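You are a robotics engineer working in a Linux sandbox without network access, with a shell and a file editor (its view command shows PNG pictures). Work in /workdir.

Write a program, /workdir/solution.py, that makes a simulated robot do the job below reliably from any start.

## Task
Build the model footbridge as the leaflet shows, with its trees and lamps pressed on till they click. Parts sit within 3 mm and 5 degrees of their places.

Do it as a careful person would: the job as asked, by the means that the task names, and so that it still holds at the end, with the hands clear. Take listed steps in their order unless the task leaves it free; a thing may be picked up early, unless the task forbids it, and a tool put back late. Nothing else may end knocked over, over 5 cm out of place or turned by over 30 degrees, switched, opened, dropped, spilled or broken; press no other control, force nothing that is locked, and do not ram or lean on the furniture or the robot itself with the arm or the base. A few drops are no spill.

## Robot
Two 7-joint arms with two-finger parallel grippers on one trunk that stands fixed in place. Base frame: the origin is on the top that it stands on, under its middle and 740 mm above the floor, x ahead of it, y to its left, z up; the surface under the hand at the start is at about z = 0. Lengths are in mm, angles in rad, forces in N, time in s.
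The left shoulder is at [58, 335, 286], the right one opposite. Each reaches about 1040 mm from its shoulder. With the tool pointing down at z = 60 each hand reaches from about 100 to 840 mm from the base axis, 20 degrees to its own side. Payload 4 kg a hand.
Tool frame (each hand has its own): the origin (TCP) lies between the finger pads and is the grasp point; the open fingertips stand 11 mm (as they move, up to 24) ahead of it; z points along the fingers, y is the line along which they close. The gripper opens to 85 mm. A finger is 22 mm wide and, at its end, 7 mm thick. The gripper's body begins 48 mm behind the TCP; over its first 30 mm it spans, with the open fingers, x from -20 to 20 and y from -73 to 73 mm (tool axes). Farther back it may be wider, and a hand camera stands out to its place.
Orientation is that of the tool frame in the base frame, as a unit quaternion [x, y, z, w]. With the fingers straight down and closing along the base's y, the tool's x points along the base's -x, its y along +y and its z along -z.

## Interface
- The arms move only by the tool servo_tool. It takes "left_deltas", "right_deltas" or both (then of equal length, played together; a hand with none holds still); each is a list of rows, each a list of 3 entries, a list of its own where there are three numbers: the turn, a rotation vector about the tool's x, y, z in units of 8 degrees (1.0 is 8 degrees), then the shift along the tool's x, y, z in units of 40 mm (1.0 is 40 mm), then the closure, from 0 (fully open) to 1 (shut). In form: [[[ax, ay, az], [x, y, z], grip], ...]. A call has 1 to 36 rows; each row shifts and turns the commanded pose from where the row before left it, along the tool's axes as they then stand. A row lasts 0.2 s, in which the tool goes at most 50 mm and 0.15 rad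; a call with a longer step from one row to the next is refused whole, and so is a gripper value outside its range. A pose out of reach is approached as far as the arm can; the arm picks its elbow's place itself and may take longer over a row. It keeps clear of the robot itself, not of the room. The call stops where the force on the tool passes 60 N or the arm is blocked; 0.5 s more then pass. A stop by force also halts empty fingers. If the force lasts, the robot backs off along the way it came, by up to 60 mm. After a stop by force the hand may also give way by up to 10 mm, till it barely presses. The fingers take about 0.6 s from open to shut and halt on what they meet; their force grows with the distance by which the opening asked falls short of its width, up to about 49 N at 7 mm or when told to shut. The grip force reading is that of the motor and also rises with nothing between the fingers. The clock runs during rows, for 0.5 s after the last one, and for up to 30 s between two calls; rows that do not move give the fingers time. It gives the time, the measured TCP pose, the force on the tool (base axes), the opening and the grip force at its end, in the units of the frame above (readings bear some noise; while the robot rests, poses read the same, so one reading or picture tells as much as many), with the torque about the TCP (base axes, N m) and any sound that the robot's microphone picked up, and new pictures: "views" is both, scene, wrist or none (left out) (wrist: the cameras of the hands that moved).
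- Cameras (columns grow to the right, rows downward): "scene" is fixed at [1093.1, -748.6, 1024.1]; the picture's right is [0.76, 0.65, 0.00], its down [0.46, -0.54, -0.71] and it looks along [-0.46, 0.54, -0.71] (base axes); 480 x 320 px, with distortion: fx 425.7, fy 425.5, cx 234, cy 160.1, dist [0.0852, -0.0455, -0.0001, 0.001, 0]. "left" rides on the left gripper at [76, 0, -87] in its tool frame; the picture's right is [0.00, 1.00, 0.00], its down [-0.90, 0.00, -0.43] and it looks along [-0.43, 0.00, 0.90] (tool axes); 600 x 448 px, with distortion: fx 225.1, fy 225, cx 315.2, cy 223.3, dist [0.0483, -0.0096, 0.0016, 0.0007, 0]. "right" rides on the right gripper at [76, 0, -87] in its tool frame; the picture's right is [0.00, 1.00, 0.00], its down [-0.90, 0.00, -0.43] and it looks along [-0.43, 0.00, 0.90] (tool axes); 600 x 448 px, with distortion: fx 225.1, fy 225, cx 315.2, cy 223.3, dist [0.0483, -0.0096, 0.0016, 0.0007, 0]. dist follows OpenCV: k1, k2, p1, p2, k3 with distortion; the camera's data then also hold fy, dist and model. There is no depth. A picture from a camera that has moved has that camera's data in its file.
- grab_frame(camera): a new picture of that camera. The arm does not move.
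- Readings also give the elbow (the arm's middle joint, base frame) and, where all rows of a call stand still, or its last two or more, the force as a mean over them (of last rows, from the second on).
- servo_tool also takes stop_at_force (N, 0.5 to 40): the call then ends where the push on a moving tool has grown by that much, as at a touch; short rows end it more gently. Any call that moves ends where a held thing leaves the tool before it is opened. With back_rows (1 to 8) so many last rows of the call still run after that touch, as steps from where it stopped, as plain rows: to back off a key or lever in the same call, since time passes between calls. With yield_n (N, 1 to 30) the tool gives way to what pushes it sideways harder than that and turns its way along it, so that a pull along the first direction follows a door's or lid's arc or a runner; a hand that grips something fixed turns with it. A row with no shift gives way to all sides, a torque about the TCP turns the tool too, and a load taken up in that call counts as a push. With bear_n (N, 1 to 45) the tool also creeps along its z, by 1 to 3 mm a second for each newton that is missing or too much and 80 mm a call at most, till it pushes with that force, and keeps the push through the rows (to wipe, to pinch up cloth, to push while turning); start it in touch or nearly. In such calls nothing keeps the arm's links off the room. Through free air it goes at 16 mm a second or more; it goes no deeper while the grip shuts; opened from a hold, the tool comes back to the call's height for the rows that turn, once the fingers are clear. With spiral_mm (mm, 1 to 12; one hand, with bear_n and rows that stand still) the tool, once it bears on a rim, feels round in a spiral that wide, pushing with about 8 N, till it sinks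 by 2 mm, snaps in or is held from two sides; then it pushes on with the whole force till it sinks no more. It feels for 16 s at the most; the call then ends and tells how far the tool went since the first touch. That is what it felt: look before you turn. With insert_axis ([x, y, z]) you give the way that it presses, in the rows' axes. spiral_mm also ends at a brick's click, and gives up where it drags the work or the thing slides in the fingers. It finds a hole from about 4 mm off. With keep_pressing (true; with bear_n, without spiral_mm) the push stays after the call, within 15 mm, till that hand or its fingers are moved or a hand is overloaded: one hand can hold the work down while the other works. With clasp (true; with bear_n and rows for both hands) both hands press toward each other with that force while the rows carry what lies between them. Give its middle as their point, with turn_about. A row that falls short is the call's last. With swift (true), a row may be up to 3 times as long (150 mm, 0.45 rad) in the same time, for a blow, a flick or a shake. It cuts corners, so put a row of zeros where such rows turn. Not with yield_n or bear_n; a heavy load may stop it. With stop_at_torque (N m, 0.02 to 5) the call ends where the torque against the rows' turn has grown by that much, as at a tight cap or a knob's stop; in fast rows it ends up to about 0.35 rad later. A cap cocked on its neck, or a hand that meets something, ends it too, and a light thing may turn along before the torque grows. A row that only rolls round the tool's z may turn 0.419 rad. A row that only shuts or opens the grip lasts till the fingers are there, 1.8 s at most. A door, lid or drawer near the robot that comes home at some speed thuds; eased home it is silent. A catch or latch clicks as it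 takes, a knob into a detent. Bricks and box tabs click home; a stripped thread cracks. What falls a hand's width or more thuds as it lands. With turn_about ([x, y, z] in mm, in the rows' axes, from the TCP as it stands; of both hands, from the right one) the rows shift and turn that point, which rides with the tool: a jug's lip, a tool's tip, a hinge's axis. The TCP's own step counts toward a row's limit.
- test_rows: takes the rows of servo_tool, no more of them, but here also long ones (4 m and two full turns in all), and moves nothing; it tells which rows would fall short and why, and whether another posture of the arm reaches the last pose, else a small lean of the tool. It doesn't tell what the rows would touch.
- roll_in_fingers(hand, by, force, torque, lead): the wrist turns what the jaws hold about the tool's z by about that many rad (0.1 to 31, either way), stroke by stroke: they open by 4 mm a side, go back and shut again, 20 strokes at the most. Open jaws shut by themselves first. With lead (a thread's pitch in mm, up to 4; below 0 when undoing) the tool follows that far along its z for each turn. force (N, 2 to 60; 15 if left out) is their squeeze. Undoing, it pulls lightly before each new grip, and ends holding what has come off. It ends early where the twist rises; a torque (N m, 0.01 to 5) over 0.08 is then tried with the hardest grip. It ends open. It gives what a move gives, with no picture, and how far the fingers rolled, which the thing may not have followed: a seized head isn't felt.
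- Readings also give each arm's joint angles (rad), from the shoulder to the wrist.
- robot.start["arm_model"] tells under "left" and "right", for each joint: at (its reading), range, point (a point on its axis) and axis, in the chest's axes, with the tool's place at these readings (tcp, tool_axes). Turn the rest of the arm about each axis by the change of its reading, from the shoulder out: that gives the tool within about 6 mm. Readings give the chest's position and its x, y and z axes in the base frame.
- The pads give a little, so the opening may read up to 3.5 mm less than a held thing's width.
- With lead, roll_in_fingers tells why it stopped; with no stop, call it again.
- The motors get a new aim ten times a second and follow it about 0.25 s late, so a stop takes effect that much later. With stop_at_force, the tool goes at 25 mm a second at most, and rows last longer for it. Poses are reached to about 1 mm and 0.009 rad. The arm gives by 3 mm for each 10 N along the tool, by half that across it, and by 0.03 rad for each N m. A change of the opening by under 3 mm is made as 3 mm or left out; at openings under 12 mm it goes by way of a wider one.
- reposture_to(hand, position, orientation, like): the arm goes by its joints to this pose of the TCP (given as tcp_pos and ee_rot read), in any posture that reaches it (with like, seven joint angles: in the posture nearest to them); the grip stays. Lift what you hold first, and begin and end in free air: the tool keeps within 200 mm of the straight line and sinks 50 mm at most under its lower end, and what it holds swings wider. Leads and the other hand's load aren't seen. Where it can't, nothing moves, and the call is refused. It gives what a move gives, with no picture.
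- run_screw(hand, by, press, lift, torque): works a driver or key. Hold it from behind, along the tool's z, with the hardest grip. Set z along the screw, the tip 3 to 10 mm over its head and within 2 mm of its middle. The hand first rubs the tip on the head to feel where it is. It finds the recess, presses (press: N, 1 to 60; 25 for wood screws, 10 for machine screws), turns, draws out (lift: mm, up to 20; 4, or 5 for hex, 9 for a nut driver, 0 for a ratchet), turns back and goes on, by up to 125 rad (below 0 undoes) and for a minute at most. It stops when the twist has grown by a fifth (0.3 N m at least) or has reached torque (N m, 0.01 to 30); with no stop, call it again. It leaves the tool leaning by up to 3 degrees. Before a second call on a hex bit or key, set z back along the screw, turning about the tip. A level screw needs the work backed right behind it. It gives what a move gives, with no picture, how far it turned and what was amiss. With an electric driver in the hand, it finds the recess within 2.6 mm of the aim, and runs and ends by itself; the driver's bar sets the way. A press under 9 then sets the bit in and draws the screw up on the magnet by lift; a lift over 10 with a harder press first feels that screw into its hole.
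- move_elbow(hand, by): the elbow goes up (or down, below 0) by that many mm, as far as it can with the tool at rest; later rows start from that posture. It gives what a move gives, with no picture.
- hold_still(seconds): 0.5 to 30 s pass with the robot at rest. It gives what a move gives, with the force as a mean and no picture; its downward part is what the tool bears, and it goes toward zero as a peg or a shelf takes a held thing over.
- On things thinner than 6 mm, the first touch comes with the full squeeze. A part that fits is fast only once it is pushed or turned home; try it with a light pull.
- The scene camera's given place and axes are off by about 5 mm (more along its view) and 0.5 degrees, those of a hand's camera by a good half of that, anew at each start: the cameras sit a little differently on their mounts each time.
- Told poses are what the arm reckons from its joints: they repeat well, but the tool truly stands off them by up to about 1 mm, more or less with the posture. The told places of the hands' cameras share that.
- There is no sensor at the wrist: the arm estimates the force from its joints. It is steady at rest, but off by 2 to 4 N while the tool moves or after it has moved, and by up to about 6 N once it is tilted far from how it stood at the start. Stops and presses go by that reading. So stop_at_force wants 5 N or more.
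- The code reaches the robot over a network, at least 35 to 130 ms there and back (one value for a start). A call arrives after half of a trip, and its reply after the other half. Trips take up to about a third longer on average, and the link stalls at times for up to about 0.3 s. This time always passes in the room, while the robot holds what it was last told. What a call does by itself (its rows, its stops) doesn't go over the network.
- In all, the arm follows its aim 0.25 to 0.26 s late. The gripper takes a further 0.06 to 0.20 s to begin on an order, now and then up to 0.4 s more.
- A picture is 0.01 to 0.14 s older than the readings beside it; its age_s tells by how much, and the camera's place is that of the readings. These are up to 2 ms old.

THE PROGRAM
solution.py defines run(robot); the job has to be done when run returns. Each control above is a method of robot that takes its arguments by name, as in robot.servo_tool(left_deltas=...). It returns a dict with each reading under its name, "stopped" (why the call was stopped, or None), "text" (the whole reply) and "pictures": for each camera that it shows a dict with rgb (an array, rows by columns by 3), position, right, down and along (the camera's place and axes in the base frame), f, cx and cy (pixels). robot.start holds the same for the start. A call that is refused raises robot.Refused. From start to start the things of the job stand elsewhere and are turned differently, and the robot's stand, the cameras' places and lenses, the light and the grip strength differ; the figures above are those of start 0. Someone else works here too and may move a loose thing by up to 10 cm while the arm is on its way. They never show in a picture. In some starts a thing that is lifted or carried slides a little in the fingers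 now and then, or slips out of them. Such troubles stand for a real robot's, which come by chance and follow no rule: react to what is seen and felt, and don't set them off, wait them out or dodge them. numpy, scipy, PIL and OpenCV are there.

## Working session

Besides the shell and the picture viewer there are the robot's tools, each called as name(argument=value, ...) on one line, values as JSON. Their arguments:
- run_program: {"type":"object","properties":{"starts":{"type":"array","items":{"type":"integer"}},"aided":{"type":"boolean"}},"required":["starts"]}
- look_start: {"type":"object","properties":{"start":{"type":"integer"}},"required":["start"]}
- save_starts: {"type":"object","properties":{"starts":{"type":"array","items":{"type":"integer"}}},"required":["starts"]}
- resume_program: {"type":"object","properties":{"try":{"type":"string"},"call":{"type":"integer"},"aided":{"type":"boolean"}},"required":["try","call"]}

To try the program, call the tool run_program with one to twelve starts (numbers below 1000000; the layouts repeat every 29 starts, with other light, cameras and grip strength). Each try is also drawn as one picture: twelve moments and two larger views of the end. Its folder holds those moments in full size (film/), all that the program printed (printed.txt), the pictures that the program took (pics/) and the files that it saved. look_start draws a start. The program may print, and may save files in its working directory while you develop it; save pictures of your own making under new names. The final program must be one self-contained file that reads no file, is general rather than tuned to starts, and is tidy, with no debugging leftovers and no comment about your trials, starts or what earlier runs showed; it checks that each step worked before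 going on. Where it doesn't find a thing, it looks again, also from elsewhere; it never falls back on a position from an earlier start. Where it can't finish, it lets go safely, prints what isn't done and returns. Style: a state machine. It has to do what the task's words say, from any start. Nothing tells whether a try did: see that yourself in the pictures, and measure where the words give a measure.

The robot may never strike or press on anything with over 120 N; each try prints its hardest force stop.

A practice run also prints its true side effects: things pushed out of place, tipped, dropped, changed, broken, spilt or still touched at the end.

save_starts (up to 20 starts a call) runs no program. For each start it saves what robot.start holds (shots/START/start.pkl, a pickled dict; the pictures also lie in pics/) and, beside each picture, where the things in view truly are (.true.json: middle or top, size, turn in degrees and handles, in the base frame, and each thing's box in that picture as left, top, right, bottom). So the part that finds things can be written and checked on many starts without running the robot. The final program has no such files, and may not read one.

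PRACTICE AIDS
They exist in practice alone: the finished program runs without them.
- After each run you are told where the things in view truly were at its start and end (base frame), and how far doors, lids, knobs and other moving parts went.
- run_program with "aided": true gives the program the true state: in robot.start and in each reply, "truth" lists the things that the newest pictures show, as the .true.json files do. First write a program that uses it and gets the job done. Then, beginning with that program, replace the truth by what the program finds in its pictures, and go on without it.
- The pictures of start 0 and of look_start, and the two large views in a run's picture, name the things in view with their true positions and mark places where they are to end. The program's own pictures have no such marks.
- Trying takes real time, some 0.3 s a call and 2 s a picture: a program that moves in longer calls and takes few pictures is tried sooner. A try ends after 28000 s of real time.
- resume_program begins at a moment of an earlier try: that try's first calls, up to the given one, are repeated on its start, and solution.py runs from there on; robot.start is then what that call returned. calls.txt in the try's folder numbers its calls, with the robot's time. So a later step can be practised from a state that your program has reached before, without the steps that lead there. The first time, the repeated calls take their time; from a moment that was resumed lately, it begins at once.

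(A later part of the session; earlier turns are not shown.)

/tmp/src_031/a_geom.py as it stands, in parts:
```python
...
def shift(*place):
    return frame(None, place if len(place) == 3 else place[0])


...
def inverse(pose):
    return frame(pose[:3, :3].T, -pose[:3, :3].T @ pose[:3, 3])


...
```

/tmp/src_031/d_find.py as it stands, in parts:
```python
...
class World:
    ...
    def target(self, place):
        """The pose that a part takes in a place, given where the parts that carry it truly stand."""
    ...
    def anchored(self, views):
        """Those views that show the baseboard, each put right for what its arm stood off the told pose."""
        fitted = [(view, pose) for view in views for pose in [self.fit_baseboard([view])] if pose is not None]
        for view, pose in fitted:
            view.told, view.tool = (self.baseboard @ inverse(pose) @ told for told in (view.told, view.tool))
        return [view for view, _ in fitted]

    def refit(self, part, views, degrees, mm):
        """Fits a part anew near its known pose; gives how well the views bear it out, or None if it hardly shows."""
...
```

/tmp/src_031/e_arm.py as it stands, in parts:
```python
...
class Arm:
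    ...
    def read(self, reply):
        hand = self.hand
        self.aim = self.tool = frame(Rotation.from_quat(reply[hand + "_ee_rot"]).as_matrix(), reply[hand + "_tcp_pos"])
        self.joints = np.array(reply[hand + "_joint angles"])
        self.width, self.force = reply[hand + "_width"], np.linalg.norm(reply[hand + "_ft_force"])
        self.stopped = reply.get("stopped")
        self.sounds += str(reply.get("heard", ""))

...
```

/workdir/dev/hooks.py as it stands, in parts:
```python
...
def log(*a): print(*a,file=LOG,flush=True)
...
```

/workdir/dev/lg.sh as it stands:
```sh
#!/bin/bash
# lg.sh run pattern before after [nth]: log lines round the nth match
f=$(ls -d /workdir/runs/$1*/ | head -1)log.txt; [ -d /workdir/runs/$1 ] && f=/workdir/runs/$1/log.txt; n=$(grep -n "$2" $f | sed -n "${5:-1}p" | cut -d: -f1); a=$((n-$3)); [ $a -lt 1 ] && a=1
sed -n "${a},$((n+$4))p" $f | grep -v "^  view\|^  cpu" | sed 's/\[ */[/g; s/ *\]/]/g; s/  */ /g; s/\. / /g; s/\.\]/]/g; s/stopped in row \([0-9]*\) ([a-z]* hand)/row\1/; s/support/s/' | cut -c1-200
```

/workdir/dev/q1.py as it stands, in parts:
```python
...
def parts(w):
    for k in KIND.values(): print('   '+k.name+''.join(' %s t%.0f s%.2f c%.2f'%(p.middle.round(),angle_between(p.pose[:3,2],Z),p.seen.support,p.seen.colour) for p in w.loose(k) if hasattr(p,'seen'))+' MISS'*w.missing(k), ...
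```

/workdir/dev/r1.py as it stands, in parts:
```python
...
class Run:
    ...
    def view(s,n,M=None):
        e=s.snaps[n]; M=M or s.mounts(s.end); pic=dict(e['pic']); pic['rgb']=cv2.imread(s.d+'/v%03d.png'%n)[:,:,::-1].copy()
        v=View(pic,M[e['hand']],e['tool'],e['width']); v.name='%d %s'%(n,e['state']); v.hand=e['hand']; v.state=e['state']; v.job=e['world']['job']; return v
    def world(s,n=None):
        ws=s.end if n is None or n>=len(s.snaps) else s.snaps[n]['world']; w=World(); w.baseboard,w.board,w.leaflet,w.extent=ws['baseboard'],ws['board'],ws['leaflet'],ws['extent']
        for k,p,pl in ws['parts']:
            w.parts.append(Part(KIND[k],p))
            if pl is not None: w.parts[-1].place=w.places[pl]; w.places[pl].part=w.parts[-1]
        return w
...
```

run_program(starts=[237,238,239,240,241,242,243,244,245,246,247,248])

```text
start 237: the program ran to its end; ended at 892 s after 485 calls; force stops 0; side effects: none; picture: runs/031_start237/film.png
truly, at the start (base frame, mm): bridge baseboard middle [446.0, -67.0, 25.0], turned 89.0 degrees; bridge deck middle [601.0, -69.0, 20.0], turned 89.0 degrees; bridge pier middle [519.0, 197.0, 36.0], turned 89.0 degrees; bridge stair middle [330.0, 295.0, 32.0], turned -143.0 degrees; bridge truss middle [492.0, -378.0, 55.0], turned 179.0 degrees; bridge pier middle [550.0, 259.0, 36.0], turned 137.0 degrees; bridge stair middle [458.0, 362.0, 32.0], turned -126.0 degrees; bridge truss middle [492.0, -433.0, 55.0], turned 179.0 degrees; cross beam middle [669.0, -188.0, 17.0], turned -28.0 degrees; cross beam middle [618.0, -244.0, 17.0], turned -81.0 degrees; cross beam middle [504.0, -315.0, 17.0], turned 147.0 degrees; model street lamp middle [618.0, 106.0, 54.0],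 turned 89.0 degrees; model tree middle [579.0, 370.0, 15.0], turned 44.0 degrees; model street lamp middle [619.0, 161.0, 54.0], turned 89.0 degrees; model tree middle [641.0, 322.0, 27.0], turned 113.0 degrees; bridge project board middle [516.0, -68.0, 11.0], turned 89.0 degrees
truly, at the end (base frame, mm): bridge baseboard middle [446.0, -67.0, 25.0], turned 89.0 degrees; bridge deck middle [446.0, -67.0, 72.0], turned 89.0 degrees; bridge pier middle [445.0, -172.0, 52.0], turned 89.0 degrees; bridge stair middle [444.0, -225.0, 54.0], turned 89.0 degrees; bridge truss middle [469.0, -67.0, 111.0], turned -91.0 degrees; bridge pier middle [447.0, 38.0, 52.0], turned 89.0 degrees; bridge stair middle [448.0, 89.0, 54.0], turned -91.0 degrees; bridge truss middle [424.0, -66.0, 111.0], turned -91.0 degrees; cross beam middle [447.0, 4.0, 149.0], turned 90.0 degrees; cross beam middle [447.0, -66.0, 149.0], turned -90.0 degrees; cross beam middle [446.0, -136.0, 149.0], turned 90.0 degrees; model street lamp middle [496.0, -238.0, 70.0], turned 89.0 degrees; model tree middle [395.0, 93.0, 73.0], turned -119.0 degrees; model street lamp middle [501.0, 102.0, 70.0], turned 90.0 degrees; model tree middle [390.0, -227.0, 73.0], turned 80.0 degrees; orange t-shirt middle [180.0, -544.0, 39.0], its own corners (two of the hem, then the upper outer ends) [[185.0, -463.0, 6.0], [203.0, -539.0, 5.0], [82.0, -560.0, 5.0], [253.0, -483.0, 7.0]], the middle of its top edge [128.0, -636.0, 6.0], 17% lying open
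Setback: the pier isn't where it was
The footbridge is built.
views 103 calls 303 cpu 147

start 238: the program ran to its end; ended at 957 s after 502 calls; force stops 0; side effects: none; picture: runs/031_start238/film.png
truly, at the start (base frame, mm): bridge baseboard middle [455.0, -70.0, 25.0], turned 90.0 degrees; bridge deck middle [610.0, -70.0, 20.0], turned 90.0 degrees; bridge pier middle [494.0, 195.0, 36.0], turned 15.0 degrees; bridge stair middle [387.0, 185.0, 38.0], turned -87.0 degrees; bridge truss middle [505.0, -380.0, 55.0], turned 180.0 degrees; bridge pier middle [525.0, 275.0, 36.0], turned 90.0 degrees; bridge stair middle [398.0, 300.0, 38.0], turned 66.0 degrees; bridge truss middle [505.0, -435.0, 55.0], turned 180.0 degrees; cross beam middle [666.0, -62.0, 17.0], turned -3.0 degrees; cross beam middle [452.0, -308.0, 17.0], turned 45.0 degrees; cross beam middle [638.0, -283.0, 17.0], turned 47.0 degrees; model street lamp middle [625.0, 105.0, 54.0], turned 90.0 degrees; model tree middle [613.0, 323.0, 27.0], turned 105.0 degrees; model street lamp middle [625.0, 160.0, 54.0], turned 90.0 degrees; model tree middle [671.0, 343.0, 21.0], turned 134.0 degrees; bridge leaflet middle [203.0, -16.0, 133.0], turned 91.0 degrees
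truly, at the end (base frame, mm): bridge baseboard middle [455.0, -70.0, 25.0], turned 90.0 degrees; bridge deck middle [454.0, -70.0, 72.0], turned 90.0 degrees; bridge pier middle [455.0, -175.0, 52.0], turned -90.0 degrees; bridge stair middle [455.0, 87.0, 54.0], turned -90.0 degrees; bridge truss middle [477.0, -70.0, 111.0], turned -90.0 degrees; bridge pier middle [454.0, 35.0, 52.0], turned 90.0 degrees; bridge stair middle [455.0, -227.0, 54.0], turned 90.0 degrees; bridge truss middle [432.0, -70.0, 111.0], turned -90.0 degrees; cross beam middle [454.0, 1.0, 149.0], turned 90.0 degrees; cross beam middle [455.0, -70.0, 149.0], turned 90.0 degrees; cross beam middle [455.0, -140.0, 149.0], turned 90.0 degrees; model street lamp middle [508.0, -240.0, 70.0], turned 92.0 degrees; model tree middle [402.0, -230.0, 73.0], turned 79.0 degrees; model street lamp middle [507.0, 100.0, 70.0], turned 90.0 degrees; model tree middle [401.0, 90.0, 73.0], turned 14.0 degrees; orange t-shirt middle [180.0, -544.0, 39.0], its own corners (two of the hem, then the upper outer ends) [[185.0, -463.0, 6.0], [203.0, -539.0, 5.0], [82.0, -560.0, 5.0], [253.0, -483.0, 7.0]], the middle of its top edge [127.0, -636.0, 6.0], 17% lying open
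Setback: the pier isn't where it was
The footbridge is built.
views 107 calls 314 cpu 168

start 239: the program ran to its end; ended at 805 s after 445 calls; force stops 0; side effects: none; picture: runs/031_start239/film.png
truly, at the start (base frame, mm): bridge baseboard middle [455.0, -70.0, 25.0], turned 90.0 degrees; bridge deck middle [610.0, -70.0, 20.0], turned 90.0 degrees; bridge pier middle [566.0, 213.0, 36.0], turned 156.0 degrees; bridge stair middle [379.0, 171.0, 38.0], turned 5.0 degrees; bridge truss middle [505.0, -380.0, 55.0], turned -180.0 degrees; bridge pier middle [525.0, 275.0, 36.0], turned 90.0 degrees; bridge stair middle [401.0, 378.0, 26.0], turned -87.0 degrees; bridge truss middle [505.0, -435.0, 55.0], turned -180.0 degrees; cross beam middle [668.0, -268.0, 17.0], turned -85.0 degrees; cross beam middle [679.0, -126.0, 17.0], turned -146.0 degrees; cross beam middle [502.0, -308.0, 17.0], turned -45.0 degrees; model street lamp middle [625.0, 105.0, 54.0], turned 90.0 degrees; model tree middle [462.0, 280.0, 27.0], turned 124.0 degrees; model street lamp middle [625.0, 160.0, 54.0], turned 90.0 degrees; model tree middle [674.0, 208.0, 27.0], turned -106.0 degrees; bridge project board middle [525.0, -70.0, 11.0], turned 90.0 degrees
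truly, at the end (base frame, mm): bridge baseboard middle [455.0, -70.0, 25.0], turned 90.0 degrees; bridge deck middle [455.0, -70.0, 72.0], turned 90.0 degrees; bridge pier middle [455.0, -175.0, 52.0], turned 90.0 degrees; bridge stair middle [454.0, -227.0, 54.0], turned 90.0 degrees; bridge truss middle [477.0, -70.0, 111.0], turned -90.0 degrees; bridge pier middle [455.0, 35.0, 52.0], turned 90.0 degrees; bridge stair middle [455.0, 87.0, 54.0], turned -90.0 degrees; bridge truss middle [433.0, -70.0, 111.0], turned -90.0 degrees; cross beam middle [455.0, -139.0, 149.0], turned -90.0 degrees; cross beam middle [455.0, -70.0, 149.0], turned -90.0 degrees; cross beam middle [456.0, 0.0, 149.0], turned 90.0 degrees; model street lamp middle [508.0, -240.0, 70.0], turned 96.0 degrees; model tree middle [402.0, 90.0, 73.0], turned 79.0 degrees; model street lamp middle [508.0, 100.0, 70.0], turned 90.0 degrees; model tree middle [402.0, -230.0, 73.0], turned 84.0 degrees; orange t-shirt middle [180.0, -544.0, 39.0], its own corners (two of the hem, then the upper outer ends) [[185.0, -463.0, 6.0], [203.0, -539.0, 5.0], [82.0, -560.0, 5.0], [253.0, -483.0, 7.0]], the middle of its top edge [127.0, -636.0, 6.0], 17% lying open
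The footbridge is built.
views 95 calls 277 cpu 144

start 240: the program ran to its end; ended at 843 s after 452 calls; force stops 0; side effects: none; picture: runs/031_start240/film.png
truly, at the start (base frame, mm): bridge baseboard middle [455.0, -120.0, 25.0], turned 90.0 degrees; bridge deck middle [610.0, -120.0, 20.0], turned 90.0 degrees; bridge pier middle [511.0, 159.0, 36.0], turned -43.0 degrees; bridge stair middle [344.0, 269.0, 26.0], turned 86.0 degrees; bridge truss middle [505.0, -430.0, 55.0], turned 180.0 degrees; bridge pier middle [508.0, 248.0, 36.0], turned 63.0 degrees; bridge stair middle [658.0, 291.0, 35.0], turned 125.0 degrees; bridge truss middle [505.0, -485.0, 55.0], turned 180.0 degrees; cross beam middle [376.0, -347.0, 17.0], turned -101.0 degrees; cross beam middle [568.0, -352.0, 17.0], turned 146.0 degrees; cross beam middle [643.0, -385.0, 17.0], turned -44.0 degrees; model street lamp middle [625.0, 55.0, 54.0], turned 90.0 degrees; model tree middle [498.0, 373.0, 15.0], turned 29.0 degrees; model street lamp middle [625.0, 110.0, 54.0], turned 90.0 degrees; model tree middle [571.0, 306.0, 20.0], turned 154.0 degrees; bridge project board middle [525.0, -120.0, 11.0], turned 90.0 degrees
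truly, at the end (base frame, mm): bridge baseboard middle [455.0, -120.0, 25.0], turned 90.0 degrees; bridge deck middle [455.0, -120.0, 72.0], turned 90.0 degrees; bridge pier middle [455.0, -225.0, 52.0], turned -90.0 degrees; bridge stair middle [455.0, -277.0, 54.0], turned 90.0 degrees; bridge truss middle [433.0, -120.0, 111.0], turned -90.0 degrees; bridge pier middle [455.0, -15.0, 52.0], turned 90.0 degrees; bridge stair middle [455.0, 37.0, 54.0], turned -90.0 degrees; bridge truss middle [478.0, -119.0, 111.0], turned -90.0 degrees; cross beam middle [456.0, -189.0, 149.0], turned -89.0 degrees; cross beam middle [455.0, -119.0, 149.0], turned 91.0 degrees; cross beam middle [456.0, -49.0, 149.0], turned 91.0 degrees; model street lamp middle [507.0, -290.0, 70.0], turned 87.0 degrees; model tree middle [402.0, -280.0, 73.0], turned 147.0 degrees; model street lamp middle [508.0, 50.0, 70.0], turned 92.0 degrees; model tree middle [402.0, 40.0, 73.0], turned 57.0 degrees; orange t-shirt middle [180.0, -594.0, 39.0], its own corners (two of the hem, then the upper outer ends) [[185.0, -513.0, 6.0], [203.0, -589.0, 5.0], [82.0, -610.0, 5.0], [253.0, -533.0, 7.0]], the middle of its top edge [127.0, -686.0, 6.0], 17% lying open
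The footbridge is built.
views 95 calls 284 cpu 155

start 241: the program ran to its end; ended at 937 s after 512 calls; force stops 0; side effects: none; picture: runs/031_start241/film.png
truly, at the start (base frame, mm): bridge baseboard middle [461.0, -107.0, 25.0], turned -85.0 degrees; bridge deck middle [610.0, -70.0, 20.0], turned 90.0 degrees; bridge pier middle [525.0, 195.0, 36.0], turned 90.0 degrees; bridge stair middle [686.0, 257.0, 38.0], turned -114.0 degrees; bridge truss middle [505.0, -380.0, 55.0], turned 180.0 degrees; bridge pier middle [521.0, 264.0, 36.0], turned 178.0 degrees; bridge stair middle [350.0, 268.0, 34.0], turned 160.0 degrees; bridge truss middle [505.0, -435.0, 55.0], turned 180.0 degrees; cross beam middle [660.0, -240.0, 17.0], turned -80.0 degrees; cross beam middle [464.0, -346.0, 17.0], turned -89.0 degrees; cross beam middle [672.0, -349.0, 17.0], turned 17.0 degrees; model street lamp middle [625.0, 105.0, 54.0], turned 90.0 degrees; model tree middle [651.0, 369.0, 15.0], turned -149.0 degrees; model street lamp middle [625.0, 160.0, 54.0], turned 90.0 degrees; model tree middle [467.0, 314.0, 27.0], turned 7.0 degrees; bridge leaflet middle [222.0, -36.0, 133.0], turned 85.0 degrees
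truly, at the end (base frame, mm): bridge baseboard middle [461.0, -107.0, 25.0], turned -85.0 degrees; bridge deck middle [460.0, -106.0, 72.0], turned 96.0 degrees; bridge pier middle [470.0, -211.0, 52.0], turned 95.0 degrees; bridge stair middle [446.0, 49.0, 54.0], turned -84.0 degrees; bridge truss middle [438.0, -109.0, 111.0], turned -84.0 degrees; bridge pier middle [450.0, -2.0, 52.0], turned 95.0 degrees; bridge stair middle [476.0, -263.0, 54.0], turned 95.0 degrees; bridge truss middle [482.0, -103.0, 111.0], turned -84.0 degrees; cross beam middle [460.0, -106.0, 149.0], turned -83.0 degrees; cross beam middle [467.0, -175.0, 149.0], turned -83.0 degrees; cross beam middle [454.0, -37.0, 149.0], turned 97.0 degrees; model street lamp middle [424.0, -281.0, 70.0], turned 86.0 degrees; model tree middle [498.0, 57.0, 73.0], turned 118.0 degrees; model street lamp middle [392.0, 57.0, 70.0], turned 90.0 degrees; model tree middle [528.0, -261.0, 73.0], turned -72.0 degrees; orange t-shirt middle [180.0, -544.0, 39.0], its own corners (two of the hem, then the upper outer ends) [[185.0, -463.0, 6.0], [203.0, -539.0, 5.0], [82.0, -560.0, 5.0], [253.0, -483.0, 7.0]], the middle of its top edge [127.0, -636.0, 6.0], 17% lying open
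Setback: the pier slid in the fingers
Setback: the truss stood on a rim
Setback: the truss slid in the fingers
Setback: the cross beam stood on a rim
Setback: the cross beam slipped out
Setback: the cross beam stood on a rim
The footbridge is built.
views 110 calls 322 cpu 149

start 242: the program ran to its end; ended at 851 s after 470 calls; force stops 0; side effects: none; picture: runs/031_start242/film.png
truly, at the start (base frame, mm): bridge baseboard middle [455.0, -70.0, 25.0], turned 90.0 degrees; bridge deck middle [617.0, -131.0, 20.0], turned 104.0 degrees; bridge pier middle [577.0, 270.0, 36.0], turned -80.0 degrees; bridge stair middle [341.0, 246.0, 33.0], turned -162.0 degrees; bridge truss middle [505.0, -380.0, 55.0], turned -180.0 degrees; bridge pier middle [492.0, 266.0, 36.0], turned -13.0 degrees; bridge stair middle [604.0, 361.0, 26.0], turned -28.0 degrees; bridge truss middle [505.0, -435.0, 55.0], turned -180.0 degrees; cross beam middle [423.0, -343.0, 17.0], turned 63.0 degrees; cross beam middle [615.0, -289.0, 17.0], turned 110.0 degrees; cross beam middle [674.0, -347.0, 17.0], turned -107.0 degrees; model street lamp middle [625.0, 105.0, 54.0], turned 90.0 degrees; model tree middle [344.0, 187.0, 22.0], turned 118.0 degrees; model street lamp middle [625.0, 160.0, 54.0], turned 90.0 degrees; model tree middle [682.0, 360.0, 15.0], turned -159.0 degrees; bridge project board middle [525.0, -70.0, 11.0], turned 90.0 degrees
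truly, at the end (base frame, mm): bridge baseboard middle [454.0, -70.0, 25.0], turned 90.0 degrees; bridge deck middle [455.0, -70.0, 72.0], turned 90.0 degrees; bridge pier middle [455.0, -175.0, 52.0], turned -90.0 degrees; bridge stair middle [455.0, -227.0, 54.0], turned 90.0 degrees; bridge truss middle [477.0, -69.0, 111.0], turned -90.0 degrees; bridge pier middle [455.0, 35.0, 52.0], turned -90.0 degrees; bridge stair middle [454.0, 87.0, 54.0], turned -90.0 degrees; bridge truss middle [433.0, -69.0, 111.0], turned -90.0 degrees; cross beam middle [455.0, 0.0, 149.0], turned 90.0 degrees; cross beam middle [456.0, -139.0, 149.0], turned 90.0 degrees; cross beam middle [455.0, -69.0, 149.0], turned -90.0 degrees; model street lamp middle [508.0, -240.0, 70.0], turned 88.0 degrees; model tree middle [401.0, 90.0, 73.0], turned 137.0 degrees; model street lamp middle [507.0, 100.0, 70.0], turned 88.0 degrees; model tree middle [402.0, -230.0, 73.0], turned -53.0 degrees; orange t-shirt middle [180.0, -544.0, 39.0], its own corners (two of the hem, then the upper outer ends) [[185.0, -463.0, 6.0], [203.0, -539.0, 5.0], [82.0, -560.0, 5.0], [253.0, -483.0, 7.0]], the middle of its top edge [128.0, -636.0, 6.0], 17% lying open
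Setback: the pier isn't where it was
Setback: the pier stood on a rim
Setback: the pier slid in the fingers
The footbridge is built.
views 102 calls 289 cpu 146

start 243: the program ran to its end; ended at 1368 s after 647 calls; force stops 0; side effects: none; picture: runs/031_start243/film.png
truly, at the start (base frame, mm): bridge baseboard middle [371.0, -11.0, 25.0], turned 135.0 degrees; bridge deck middle [481.0, 99.0, 20.0], turned 135.0 degrees; bridge pier middle [233.0, 226.0, 36.0], turned 135.0 degrees; bridge stair middle [115.0, 79.0, 32.0], turned 51.0 degrees; bridge truss middle [626.0, -194.0, 55.0], turned -135.0 degrees; bridge pier middle [157.0, 296.0, 36.0], turned -113.0 degrees; bridge stair middle [1.0, 230.0, 30.0], turned -91.0 degrees; bridge truss middle [665.0, -233.0, 55.0], turned -135.0 degrees; cross beam middle [654.0, 6.0, 17.0], turned 58.0 degrees; cross beam middle [704.0, -55.0, 17.0], turned 43.0 degrees; cross beam middle [498.0, -235.0, 17.0], turned -128.0 degrees; model street lamp middle [368.0, 233.0, 54.0], turned 135.0 degrees; model tree middle [314.0, 350.0, 27.0], turned -122.0 degrees; model street lamp middle [329.0, 272.0, 54.0], turned 135.0 degrees; model tree middle [201.0, 348.0, 27.0], turned -85.0 degrees; bridge project board middle [421.0, 39.0, 11.0], turned 135.0 degrees
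truly, at the end (base frame, mm): bridge baseboard middle [371.0, -11.0, 25.0], turned 135.0 degrees; bridge deck middle [371.0, -10.0, 72.0], turned 135.0 degrees; bridge pier middle [297.0, 63.0, 52.0], turned 135.0 degrees; bridge stair middle [482.0, -122.0, 54.0], turned 135.0 degrees; bridge truss middle [355.0, -26.0, 111.0], turned -45.0 degrees; bridge pier middle [445.0, -85.0, 52.0], turned -45.0 degrees; bridge stair middle [260.0, 100.0, 54.0], turned -45.0 degrees; bridge truss middle [387.0, 6.0, 111.0], turned -45.0 degrees; cross beam middle [322.0, 40.0, 149.0], turned 135.0 degrees; cross beam middle [421.0, -59.0, 149.0], turned 135.0 degrees; cross beam middle [371.0, -10.0, 149.0], turned -45.0 degrees; model street lamp middle [528.0, -94.0, 70.0], turned 135.0 degrees; model tree middle [220.0, 64.0, 73.0], turned -85.0 degrees; model street lamp middle [288.0, 146.0, 70.0], turned 135.0 degrees; model tree middle [446.0, -162.0, 73.0], turned -52.0 degrees; orange t-shirt middle [512.0, -540.0, 39.0], its own corners (two of the hem, then the upper outer ends) [[458.0, -480.0, 6.0], [525.0, -521.0, 5.0], [454.0, -621.0, 5.0], [521.0, -446.0, 7.0]], the middle of its top edge [540.0, -642.0, 6.0], 17% lying open
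Setback: the stair slid in the fingers
Setback: the stair slipped out
Setback: the stair slid in the fingers
Setback: things have moved
Setback: the stair slipped out
Setback: the stair slid in the fingers
Setback: the truss slid in the fingers
Setback: the truss stood on a rim
Setback: the cross beam slid in the fingers
Setback: the cross beam isn't where it was
Setback: the tree slid in the fingers
Setback: the lamp slid in the fingers
The footbridge is built.
views 135 calls 393 cpu 578

start 244: the program ran to its end; ended at 876 s after 469 calls; force stops 0; side effects: none; picture: runs/031_start244/film.png
truly, at the start (base frame, mm): bridge baseboard middle [455.0, -70.0, 25.0], turned 90.0 degrees; bridge deck middle [610.0, -70.0, 20.0], turned 90.0 degrees; bridge pier middle [525.0, 195.0, 36.0], turned 90.0 degrees; bridge stair middle [547.0, 378.0, 26.0], turned -76.0 degrees; bridge truss middle [505.0, -380.0, 55.0], turned 180.0 degrees; bridge pier middle [507.0, 296.0, 36.0], turned 74.0 degrees; bridge stair middle [338.0, 269.0, 26.0], turned -69.0 degrees; bridge truss middle [505.0, -435.0, 55.0], turned 180.0 degrees; cross beam middle [423.0, -339.0, 17.0], turned 52.0 degrees; cross beam middle [659.0, -251.0, 17.0], turned -114.0 degrees; cross beam middle [564.0, -239.0, 17.0], turned 16.0 degrees; model street lamp middle [625.0, 105.0, 54.0], turned 90.0 degrees; model tree middle [403.0, 302.0, 27.0], turned 171.0 degrees; model street lamp middle [625.0, 160.0, 54.0], turned 90.0 degrees; model tree middle [456.0, 197.0, 27.0], turned 170.0 degrees; bridge leaflet middle [235.0, -134.0, 133.0], turned 95.0 degrees
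truly, at the end (base frame, mm): bridge baseboard middle [455.0, -70.0, 25.0], turned 90.0 degrees; bridge deck middle [455.0, -70.0, 72.0], turned 90.0 degrees; bridge pier middle [454.0, 35.0, 52.0], turned 90.0 degrees; bridge stair middle [455.0, -227.0, 54.0], turned 90.0 degrees; bridge truss middle [477.0, -70.0, 111.0], turned -90.0 degrees; bridge pier middle [455.0, -175.0, 52.0], turned 90.0 degrees; bridge stair middle [455.0, 87.0, 54.0], turned -90.0 degrees; bridge truss middle [433.0, -70.0, 111.0], turned -90.0 degrees; cross beam middle [456.0, -140.0, 149.0], turned 90.0 degrees; cross beam middle [455.0, -70.0, 149.0], turned -90.0 degrees; cross beam middle [455.0, 0.0, 149.0], turned 90.0 degrees; model street lamp middle [507.0, -240.0, 70.0], turned 90.0 degrees; model tree middle [401.0, -230.0, 73.0], turned 68.0 degrees; model street lamp middle [508.0, 100.0, 70.0], turned 90.0 degrees; model tree middle [402.0, 90.0, 73.0], turned 68.0 degrees; orange t-shirt middle [180.0, -544.0, 39.0], its own corners (two of the hem, then the upper outer ends) [[185.0, -463.0, 6.0], [203.0, -539.0, 5.0], [82.0, -560.0, 5.0], [253.0, -483.0, 7.0]], the middle of its top edge [127.0, -636.0, 6.0], 17% lying open
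Setback: the stair slid in the fingers
Setback: the stair slid in the fingers
Setback: the cross beam slid in the fingers
Setback: the cross beam slid in the fingers
Setback: the tree wasn't reached
Setback: the tree stood on a rim
The footbridge is built.
views 100 calls 292 cpu 167

start 245: the program ran to its end; ended at 852 s after 469 calls; force stops 0; side effects: none; picture: runs/031_start245/film.png
truly, at the start (base frame, mm): bridge baseboard middle [457.0, -68.0, 25.0], turned 90.0 degrees; bridge deck middle [612.0, -69.0, 20.0], turned 90.0 degrees; bridge pier middle [496.0, 184.0, 36.0], turned -17.0 degrees; bridge stair middle [333.0, 286.0, 31.0], turned 22.0 degrees; bridge truss middle [506.0, -378.0, 55.0], turned 180.0 degrees; bridge pier middle [541.0, 263.0, 36.0], turned 104.0 degrees; bridge stair middle [682.0, 312.0, 38.0], turned -92.0 degrees; bridge truss middle [505.0, -433.0, 55.0], turned 180.0 degrees; cross beam middle [552.0, -305.0, 17.0], turned -49.0 degrees; cross beam middle [645.0, -309.0, 17.0], turned 120.0 degrees; cross beam middle [395.0, -322.0, 17.0], turned 115.0 degrees; model street lamp middle [628.0, 106.0, 54.0], turned 90.0 degrees; model tree middle [563.0, 322.0, 27.0], turned -86.0 degrees; model street lamp middle [628.0, 161.0, 54.0], turned 90.0 degrees; model tree middle [488.0, 388.0, 15.0], turned 140.0 degrees; bridge leaflet middle [232.0, -48.0, 133.0], turned 90.0 degrees
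truly, at the end (base frame, mm): bridge baseboard middle [456.0, -68.0, 25.0], turned 90.0 degrees; bridge deck middle [457.0, -68.0, 72.0], turned 90.0 degrees; bridge pier middle [457.0, -173.0, 52.0], turned -90.0 degrees; bridge stair middle [456.0, -225.0, 54.0], turned 90.0 degrees; bridge truss middle [479.0, -67.0, 111.0], turned -90.0 degrees; bridge pier middle [457.0, 37.0, 52.0], turned 90.0 degrees; bridge stair middle [457.0, 89.0, 54.0], turned -90.0 degrees; bridge truss middle [435.0, -67.0, 111.0], turned -90.0 degrees; cross beam middle [457.0, -68.0, 149.0], turned -90.0 degrees; cross beam middle [457.0, 3.0, 149.0], turned 90.0 degrees; cross beam middle [457.0, -137.0, 149.0], turned 90.0 degrees; model street lamp middle [509.0, -238.0, 70.0], turned 90.0 degrees; model tree middle [404.0, 92.0, 73.0], turned -129.0 degrees; model street lamp middle [510.0, 102.0, 70.0], turned 90.0 degrees; model tree middle [403.0, -228.0, 73.0], turned 91.0 degrees; orange t-shirt middle [180.0, -544.0, 39.0], its own corners (two of the hem, then the upper outer ends) [[185.0, -463.0, 6.0], [203.0, -539.0, 5.0], [82.0, -560.0, 5.0], [253.0, -483.0, 7.0]], the middle of its top edge [128.0, -636.0, 6.0], 17% lying open
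Setback: the pier isn't where it was
Setback: the tree slid in the fingers
The footbridge is built.
views 100 calls 291 cpu 141

start 246: the program ran to its end; ended at 887 s after 475 calls; force stops 0; side effects: none; picture: runs/031_start246/film.png
truly, at the start (base frame, mm): bridge baseboard middle [448.0, -163.0, 25.0], turned 89.0 degrees; bridge deck middle [603.0, -164.0, 20.0], turned 89.0 degrees; bridge pier middle [512.0, 99.0, 36.0], turned -148.0 degrees; bridge stair middle [654.0, 149.0, 38.0], turned 53.0 degrees; bridge truss middle [495.0, -473.0, 55.0], turned 179.0 degrees; bridge pier middle [521.0, 182.0, 36.0], turned 89.0 degrees; bridge stair middle [381.0, 220.0, 38.0], turned 160.0 degrees; bridge truss middle [494.0, -528.0, 55.0], turned 179.0 degrees; cross beam middle [546.0, -282.0, 17.0], turned 177.0 degrees; cross beam middle [659.0, -135.0, 17.0], turned 5.0 degrees; cross beam middle [411.0, -431.0, 17.0], turned 54.0 degrees; model street lamp middle [619.0, 11.0, 54.0], turned 89.0 degrees; model tree middle [632.0, 280.0, 15.0], turned 171.0 degrees; model street lamp middle [620.0, 66.0, 54.0], turned 89.0 degrees; model tree middle [595.0, 230.0, 27.0], turned -105.0 degrees; bridge project board middle [518.0, -163.0, 11.0], turned 89.0 degrees
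truly, at the end (base frame, mm): bridge baseboard middle [447.0, -162.0, 25.0], turned 89.0 degrees; bridge deck middle [447.0, -162.0, 72.0], turned 89.0 degrees; bridge pier middle [446.0, -268.0, 52.0], turned -91.0 degrees; bridge stair middle [445.0, -320.0, 54.0], turned 89.0 degrees; bridge truss middle [425.0, -161.0, 111.0], turned -91.0 degrees; bridge pier middle [449.0, -58.0, 52.0], turned 89.0 degrees; bridge stair middle [450.0, -6.0, 54.0], turned -91.0 degrees; bridge truss middle [469.0, -162.0, 111.0], turned -91.0 degrees; cross beam middle [448.0, -91.0, 149.0], turned -90.0 degrees; cross beam middle [448.0, -161.0, 149.0], turned 90.0 degrees; cross beam middle [447.0, -232.0, 149.0], turned 90.0 degrees; model street lamp middle [498.0, -333.0, 70.0], turned 92.0 degrees; model tree middle [392.0, -322.0, 73.0], turned 170.0 degrees; model street lamp middle [502.0, 7.0, 70.0], turned 89.0 degrees; model tree middle [396.0, -2.0, 73.0], turned 83.0 degrees; orange t-shirt middle [180.0, -644.0, 39.0], its own corners (two of the hem, then the upper outer ends) [[185.0, -563.0, 6.0], [203.0, -639.0, 5.0], [82.0, -660.0, 5.0], [253.0, -583.0, 7.0]], the middle of its top edge [128.0, -736.0, 6.0], 17% lying open
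Setback: the tree slipped out
Setback: the lamp slid in the fingers
The footbridge is built.
views 102 calls 295 cpu 144

start 247: the program ran to its end; ended at 1202 s after 648 calls; force stops 0; side effects: none; picture: runs/031_start247/film.png
truly, at the start (base frame, mm): bridge baseboard middle [455.0, -70.0, 25.0], turned 90.0 degrees; bridge deck middle [610.0, -70.0, 20.0], turned 90.0 degrees; bridge pier middle [525.0, 195.0, 36.0], turned 90.0 degrees; bridge stair middle [313.0, 292.0, 17.0], turned 51.0 degrees; bridge truss middle [505.0, -380.0, 55.0], turned 180.0 degrees; bridge pier middle [557.0, 253.0, 36.0], turned -173.0 degrees; bridge stair middle [550.0, 397.0, 26.0], turned -81.0 degrees; bridge truss middle [505.0, -435.0, 55.0], turned 180.0 degrees; cross beam middle [661.0, -351.0, 17.0], turned 40.0 degrees; cross beam middle [502.0, -311.0, 17.0], turned -151.0 degrees; cross beam middle [677.0, -257.0, 17.0], turned -143.0 degrees; model street lamp middle [625.0, 105.0, 54.0], turned 90.0 degrees; model tree middle [681.0, 315.0, 27.0], turned -18.0 degrees; model street lamp middle [625.0, 160.0, 54.0], turned 90.0 degrees; model tree middle [436.0, 362.0, 18.0], turned 99.0 degrees; bridge leaflet middle [230.0, -18.0, 133.0], turned 95.0 degrees
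truly, at the end (base frame, mm): bridge baseboard middle [454.0, -70.0, 25.0], turned 90.0 degrees; bridge deck middle [455.0, -69.0, 72.0], turned 90.0 degrees; bridge pier middle [455.0, 36.0, 52.0], turned -90.0 degrees; bridge stair middle [454.0, -227.0, 54.0], turned 90.0 degrees; bridge truss middle [477.0, -68.0, 111.0], turned -90.0 degrees; bridge pier middle [455.0, -174.0, 52.0], turned 90.0 degrees; bridge stair middle [455.0, 87.0, 54.0], turned -90.0 degrees; bridge truss middle [433.0, -69.0, 111.0], turned -90.0 degrees; cross beam middle [455.0, -138.0, 149.0], turned 91.0 degrees; cross beam middle [455.0, -68.0, 149.0], turned -88.0 degrees; cross beam middle [455.0, 2.0, 149.0], turned -88.0 degrees; model street lamp middle [507.0, -240.0, 70.0], turned 85.0 degrees; model tree middle [401.0, -230.0, 73.0], turned 81.0 degrees; model street lamp middle [508.0, 100.0, 70.0], turned 91.0 degrees; model tree middle [402.0, 90.0, 73.0], turned -130.0 degrees; orange t-shirt middle [180.0, -544.0, 39.0], its own corners (two of the hem, then the upper outer ends) [[185.0, -463.0, 6.0], [203.0, -539.0, 5.0], [82.0, -560.0, 5.0], [253.0, -483.0, 7.0]], the middle of its top edge [127.0, -636.0, 6.0], 17% lying open
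Setback: the pier slipped out
Setback: the pier isn't where it was
Setback: the pier slipped out
Setback: things have moved
Setback: the stair slid in the fingers
Setback: the truss slid in the fingers
Setback: the truss stood on a rim
Setback: the cross beam stood on a rim
Setback: the cross beam stood on a rim
Setback: the cross beam stood on a rim
Setback: the tree slid in the fingers
Setback: the lamp slid in the fingers
The footbridge is built.
views 140 calls 402 cpu 237

start 248: the program ran to its end; ended at 893 s after 478 calls; force stops 0; side effects: none; picture: runs/031_start248/film.png
truly, at the start (base frame, mm): bridge baseboard middle [455.0, -70.0, 25.0], turned 90.0 degrees; bridge deck middle [610.0, -70.0, 20.0], turned 90.0 degrees; bridge pier middle [547.0, 186.0, 36.0], turned -144.0 degrees; bridge stair middle [368.0, 236.0, 38.0], turned -68.0 degrees; bridge truss middle [505.0, -380.0, 55.0], turned -180.0 degrees; bridge pier middle [482.0, 289.0, 36.0], turned -168.0 degrees; bridge stair middle [415.0, 344.0, 34.0], turned 127.0 degrees; bridge truss middle [505.0, -435.0, 55.0], turned -180.0 degrees; cross beam middle [676.0, -278.0, 17.0], turned -145.0 degrees; cross beam middle [589.0, -306.0, 17.0], turned 163.0 degrees; cross beam middle [405.0, -347.0, 17.0], turned -73.0 degrees; model street lamp middle [625.0, 105.0, 54.0], turned 90.0 degrees; model tree middle [473.0, 221.0, 27.0], turned -153.0 degrees; model street lamp middle [625.0, 160.0, 54.0], turned 90.0 degrees; model tree middle [665.0, 245.0, 27.0], turned 74.0 degrees; bridge project board middle [525.0, -70.0, 11.0], turned 90.0 degrees
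truly, at the end (base frame, mm): bridge baseboard middle [455.0, -70.0, 25.0], turned 90.0 degrees; bridge deck middle [456.0, -69.0, 72.0], turned 90.0 degrees; bridge pier middle [455.0, -175.0, 52.0], turned 90.0 degrees; bridge stair middle [455.0, 87.0, 54.0], turned -90.0 degrees; bridge truss middle [478.0, -70.0, 111.0], turned -90.0 degrees; bridge pier middle [455.0, 35.0, 52.0], turned 90.0 degrees; bridge stair middle [454.0, -227.0, 54.0], turned 90.0 degrees; bridge truss middle [434.0, -70.0, 111.0], turned -90.0 degrees; cross beam middle [456.0, -70.0, 149.0], turned -90.0 degrees; cross beam middle [457.0, 0.0, 149.0], turned -90.0 degrees; cross beam middle [455.0, -139.0, 149.0], turned -90.0 degrees; model street lamp middle [508.0, -240.0, 70.0], turned 92.0 degrees; model tree middle [402.0, 90.0, 73.0], turned 48.0 degrees; model street lamp middle [508.0, 100.0, 70.0], turned 90.0 degrees; model tree middle [402.0, -230.0, 73.0], turned 5.0 degrees; orange t-shirt middle [180.0, -544.0, 39.0], its own corners (two of the hem, then the upper outer ends) [[185.0, -463.0, 6.0], [203.0, -539.0, 5.0], [82.0, -560.0, 5.0], [253.0, -483.0, 7.0]], the middle of its top edge [128.0, -636.0, 6.0], 17% lying open
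Setback: the lamp stood on a rim
Setback: the lamp slid in the fingers
The footbridge is built.
views 101 calls 301 cpu 141
```

```bash
cd /workdir; cat > dev/q3.py <<'E'
import re,glob,sys,numpy as np,collections
# offsets of the parts from their places at the final inspection, baseboard axes turned so that +x is the robot's left
S=collections.defaultdict(list)
for f in sorted(sum((glob.glob('/workdir/runs/%s_*/log.txt'%b) for b in sys.argv[1:]),[])):
    t=open(f).read()
    if 'INSPECT' not in t: continue
    t=t[t.rindex('INSPECT'):]; yaw=float(re.findall(r'baseboard \[.*?\] e\[.*?(\S+?)\s*\] ',t)[0].rstrip(']')); sg=1 if yaw>0 else -1; line=f.split('/')[-2][4:]
    for k,v in re.findall(r'refit ([a-z ]+) \[(.*?)\]',t):
        p=np.array(v.split(),float); xs={'cross beam':(0,70,-70),'pier':(105,-105),'stair':(157,-157),'tree':(160,-160),'lamp':(170,-170)}.get(k,(0,)); ys={'truss':(22.3,-22.3),'tree':(53,),'lamp':(-53,)}.get(k,(0,))
        d=sg*np.array([min((p[0]-x for x in xs),key=abs),min((p[1]-y for y in ys),key=abs)]); S[k].append(d)
        if k in('cross beam','truss','deck') and np.hypot(*d)>1.4: line+=' %s %.1f,%.1f'%(k[:5],*d)
    if len(line)>9: print(line)
for k,v in S.items(): v=np.array(v); print(k,len(v),'mean',v.mean(0).round(2),'sd',v.std(0).round(2),'max',np.hypot(*v.T).max().round(1))
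E
python3 dev/q3.py 026 028 030 031; dev/lg.sh 031_start247 "plan truss" 0 24 | cut -c1-130
```

```text
start200 cross 1.0,-1.0
start202 cross 0.0,-1.6
start203 cross 0.9,-1.3 cross 0.9,-1.3
start205 cross 0.7,-1.3
start208 cross 1.7,-0.6 cross 1.4,-0.6 cross 1.6,-1.2 truss 1.4,-1.0 truss 1.3,-0.8
start209 cross 1.1,-1.2
start218 cross -1.1,-1.2 cross -0.9,-1.1
start237 truss 1.2,-0.9 truss 1.2,-0.8
start241 cross 1.6,0.3 truss 1.4,0.2
start242 cross 1.2,-0.8
start243 cross 1.0,-1.3 cross 0.2,-1.6 truss 1.1,-1.2
start246 cross 1.4,0.2
start247 cross 1.5,-0.6 cross 1.5,-0.2 truss 1.6,-0.2 truss -2.0,-5.0
start248 cross -0.6,-1.5
lamp 72 mean [-0.05 -0.1 ] sd [0.39 0.11] max 0.6
tree 72 mean [0.01 0.24] sd [0.4  0.14] max 0.7
cross beam 108 mean [ 0.42 -0.51] sd [0.62 0.52] max 2.0
truss 72 mean [ 0.39 -0.43] sd [0.58 0.69] max 5.4
stair 72 mean [-0.18 -0.12] sd [0.36 0.28] max 1.0
deck 36 mean [ 0.22 -0.37] sd [0.35 0.43] max 1.2
pier 72 mean [-0.01 -0.11] sd [0.35 0.35] max 0.9
 plan truss [505 -435 55] right place 5 cost 8 width 6 open 24/14 lean 0/0 cam 0/90 tcp in part [0 0 79.44]
APPROACH
 t666.5 r tcp[504 -434.3 169.2] w60.1 g0 F[-1 0 -1] 
 t668.7 r tcp[503.9 -435.1 139.6] w60.1 g0 F[0 2 0] 
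 settle: change 0.5 0.1 s 0.74 680
 settle: change 2.5 0.1 s 0.74 680
 settle: change 1.5 0.1 s 0.74 680
GRASP
 t670.3 r tcp[504.3 -435.2 139.7] w24.0 g0 F[-1 2 1] 
 t673.5 r tcp[504.3 -435.4 91.2] w24.0 g0 F[1 1 -1] 
 t674.6 r tcp[504.3 -435.4 91.4] w9.9 g0 F[1 1 -1] 
 t676.0 r tcp[504.3 -435.3 91.3] w5.5 g46 F[1 2 -0] 
 hold: from planned [0.32 0.14 -0.06] r[0.04 0.27 -0.13] s 0.75
 t677.7 r tcp[504.3 -435.5 113.2] w5.9 g0 F[1 -0 -2] 
CARRY
 t682.0 r tcp[432.7 -70 193.5] w4.4 g43 F[-2 1 -1] 
 t684.0 r tcp[433 -69.9 171.6] w4.4 g44 F[0 1 2] 
ALIGN
 slide: best 0.55 held 0.26 [-0.69 -0.26 22.34] r[-0.44 3.44 -0.18] SLID
 hold: from planned [-0.31 -0.02 22.25] r[-0.72 3.7 -0.38] s 0.56
 baseboard [454.7 -70.3 27.7] e[0 -0.1 89.9] s 0.76 777
 refit deck [-0.1 0.2 35.9] e[1.1 0.1 0.1] s 0.66
```

```bash
cd /workdir; f=runs/031_start247/log.txt; n=$(grep -n "plan truss" $f | head -1 | cut -d: -f1); m=$(grep -n "plan tree" $f | tail -1 | cut -d: -f1); sed -n "$n,${m}p" $f | grep "plan \(truss\|cross\)\|refit \(truss\|cross\)\|SETBACK\|off \[.*\(touch\|sank\|felt\)" | sed 's/\[ */[/g; s/ *\]/]/g; s/  */ /g; s/\. / /g; s/\.\]/]/g; s/stopped in row \([0-9]*\) ([a-z]* hand)//; s/support/s/; s/tcp\[[^]]*\] w[0-9.]* g[0-9]* F\[[^]]*\]//' | cut -c1-85 | head -70
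```

```text
 plan truss [505 -435 55] right place 5 cost 8 width 6 open 24/14 lean 0/0 cam 0/90 t
 SETBACK the truss slid in the fingers
 t695.0 r  off [0.01 -0.39 5.22] 0.35 : touch 
 t697.9 r  off [-0.08 -0.96 5.13] 0.49 : touch 
 SETBACK the truss stood on a rim
 t705.5 r  off [0.03 -0.12 5.52] 0.21 : touch 
 t708.3 r  off [0.23 -1.49 5.33] 0.45 : touch 
 refit truss [-2.1 19.4 39.6] e[1.5 -0.3 -179.8] s 0.38
 plan truss [505 -380 55] right place 6 cost 9 width 6 open 24/14 lean 0/0 cam -0/90 
 t751.1 r  off [-0.4 -0.08 0.36] 0.38 : touch 
 refit truss [-0.1 -23.5 40.1] e[-0 -0.2 0.1] s 0.61
 plan cross beam [661 -350 17] right place 9 cost 39 width 58 open 76/66 lean 0/0 cam
 refit truss [-2.1 18.9 39.6] e[-2.4 0.3 0.3] s 0.38
 refit truss [-0.1 -23.5 40.1] e[-0.2 -0.2 0.1] s 0.45
 t793.4 r  off [0.05 -0.5 8.91] 0.41 : touch 
 SETBACK the cross beam stood on a rim
 refit truss [-2.2 18.6 39.6] e[-2.8 0.3 0.3] s 0.37
 refit truss [-0.1 -23.6 40.1] e[-0.2 -0.2 0] s 0.44
 t800.1 r  off [0.11 -0.46 9.32] 0.15 : touch 
 t806.0 r  off [2.92 -1.88 -0.27] 0.04 : it sank and bears again, or is held from two
 refit cross beam [-68.3 -1.5 116.4] e[-0 -1.1 1.6] s 0.75
 plan cross beam [502 -311 17] right place 7 cost 39 width 14 open 32/22 lean 0/0 cam
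 refit truss [-2.2 18.6 39.6] e[-2.8 0.3 0.3] s 0.32
 refit truss [-0.1 -23.6 40.1] e[-0.2 -0.2 0] s 0.34
 t835.0 r  off [-0.27 -0.61 9.45] 0.16 : touch 
 SETBACK the cross beam stood on a rim
 refit truss [-2.2 18.6 39.6] e[-2.8 0.3 0.3] s 0.32
 refit truss [0.1 -23.2 40.1] e[-0.6 -0.2 -0] s 0.35
 t841.3 r  off [-0.03 -0.45 9.34] 0.21 : touch 
 t846.4 r  off [2.23 -2.96 0.14] 0.27 : it sank and bears again, or is held from two 
 refit cross beam [1.3 -0.8 116.4] e[-0.2 -0.1 -178] s 0.78
 plan cross beam [677 -257 17] right place 8 cost 43 width 14 open 32/22 lean 0/0 cam
 refit truss [-2.2 17.6 39.7] e[-3.5 0.3 0.5] s 0.4
 refit truss [0.3 -22.4 40.1] e[0 -0.2 0.3] s 0.43
 t875.7 r  off [0.57 -0.27 9.09] 0.23 : touch 
 SETBACK the cross beam stood on a rim
 refit truss [-2.2 17.3 39.7] e[-3.7 0.3 0.6] s 0.4
 refit truss [0.6 -22.4 40.1] e[0.1 -0.2 0.3] s 0.49
 t881.5 r  off [-0.16 -0.79 9.23] 0.24 : touch 
 t886.6 r  off [2.6 -2.31 0.33] 0.35 : it sank and bears again, or is held from two s
 refit cross beam [71.4 -0.5 116.5] e[-0.5 -0 -178.2] s 0.79
 t926.1 l  off [-0.7 0.33 0.13] 0.35 : touch 
 t957.0 l  off [0.31 0.03 1.49] 0.24 : touch 
 t959.7 l  off [-0.09 -0.18 1.49] 0.24 : touch 
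 t963.6 l  off [-0.49 0.23 -0.31] 0.41 : touch {'heard': 'snap'}
 t998.5 l  off [0.02 -0.45 0.23] 0.09 : touch 
```

```bash
cd /workdir; cat > dev/q4.py <<'E'
import sys; RUNS=sys.argv[1:]; sys.argv=sys.argv[:1]
exec(open('/workdir/dev/r1.py').read())
# the check after a truss is seated, from several starts along the bridge
for name in RUNS:
    try: r=Run(name)
    except Exception: continue
    ns=[n for n,s in enumerate(r.snaps) if s['state']=='check' and s['world']['job']['kind']=='truss' and s['world']['job']['place'] is not None]
    for _,g in itertools.groupby(enumerate(ns),lambda a:a[1]-a[0]):
        g=[n for _,n in g]; w=r.world(g[-1]); job=r.snaps[g[-1]]['world']['job']; part=w.parts[job['index']]; vs=[r.view(g[0])]+w.anchored([r.view(n) for n in g[1:]])
        goal=w.target(w.places[job['place']])@job['end']; out=[]
        for along in (0,-1.5,1.5):
            part.pose=shift(along*w.baseboard[:3,0])@goal; s=w.refit(part,vs,(2,1,2),(1.5,1.5,0.7)) or 0; out.append((s,(inverse(w.baseboard)@part.pose)[:3,3].round(1)))
        best=max(out,key=lambda o:o[0])
        if best[0]>out[0][0]+0.02 or out[0][0]<0.52: print(name,g,' '.join('%.2f %s'%o for o in out),flush=True)
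E
export OMP_NUM_THREADS=1; python3 dev/q4.py $(cd runs; ls -d 028_* 031_*) > /tmp/o1 2>&1 & python3 dev/q4.py $(cd runs; ls -d 026_* 022_*) > /tmp/o2 2>&1; wait; cat /tmp/o1 /tmp/o2 | cut -c1-200
```

```text
031_start241 [49, 50] 0.41 [  2.  -21.8  40.7] 0.38 [ -2.7 -22.7  41.5] 0.41 [  2.2 -22.   40.9]
031_start247 [86, 87] 0.38 [-2.1 19.4 39.6] 0.37 [-2.3 19.9 39.7] 0.31 [ 1.5 22.2 40. ]
```

```bash
cd /workdir && ls && cat dev/build.sh && dev/build.sh && grep -n "DEV\|open(\|pickle\|debug" solution.py; wc -l solution.py; python -c "import ast;ast.parse(open('/workdir/solution.py').read());print('ok')"; diff -rq src /tmp/src_031
```

```text
dev
pics
runs
shots
solution.py
src
start0
summ.py
summ2.py
#!/bin/bash
# build.sh [extra dev files]: concatenates the sources into solution.py
cd /workdir; if [ $# = 0 ]; then cat src/*.py | grep -v '#DEV' > solution.py; else cat src/*.py "$@" > solution.py; fi
python3 -c "import ast;ast.parse(open('/workdir/solution.py').read())" && wc -l solution.py
2428 solution.py
2428 solution.py
ok
```

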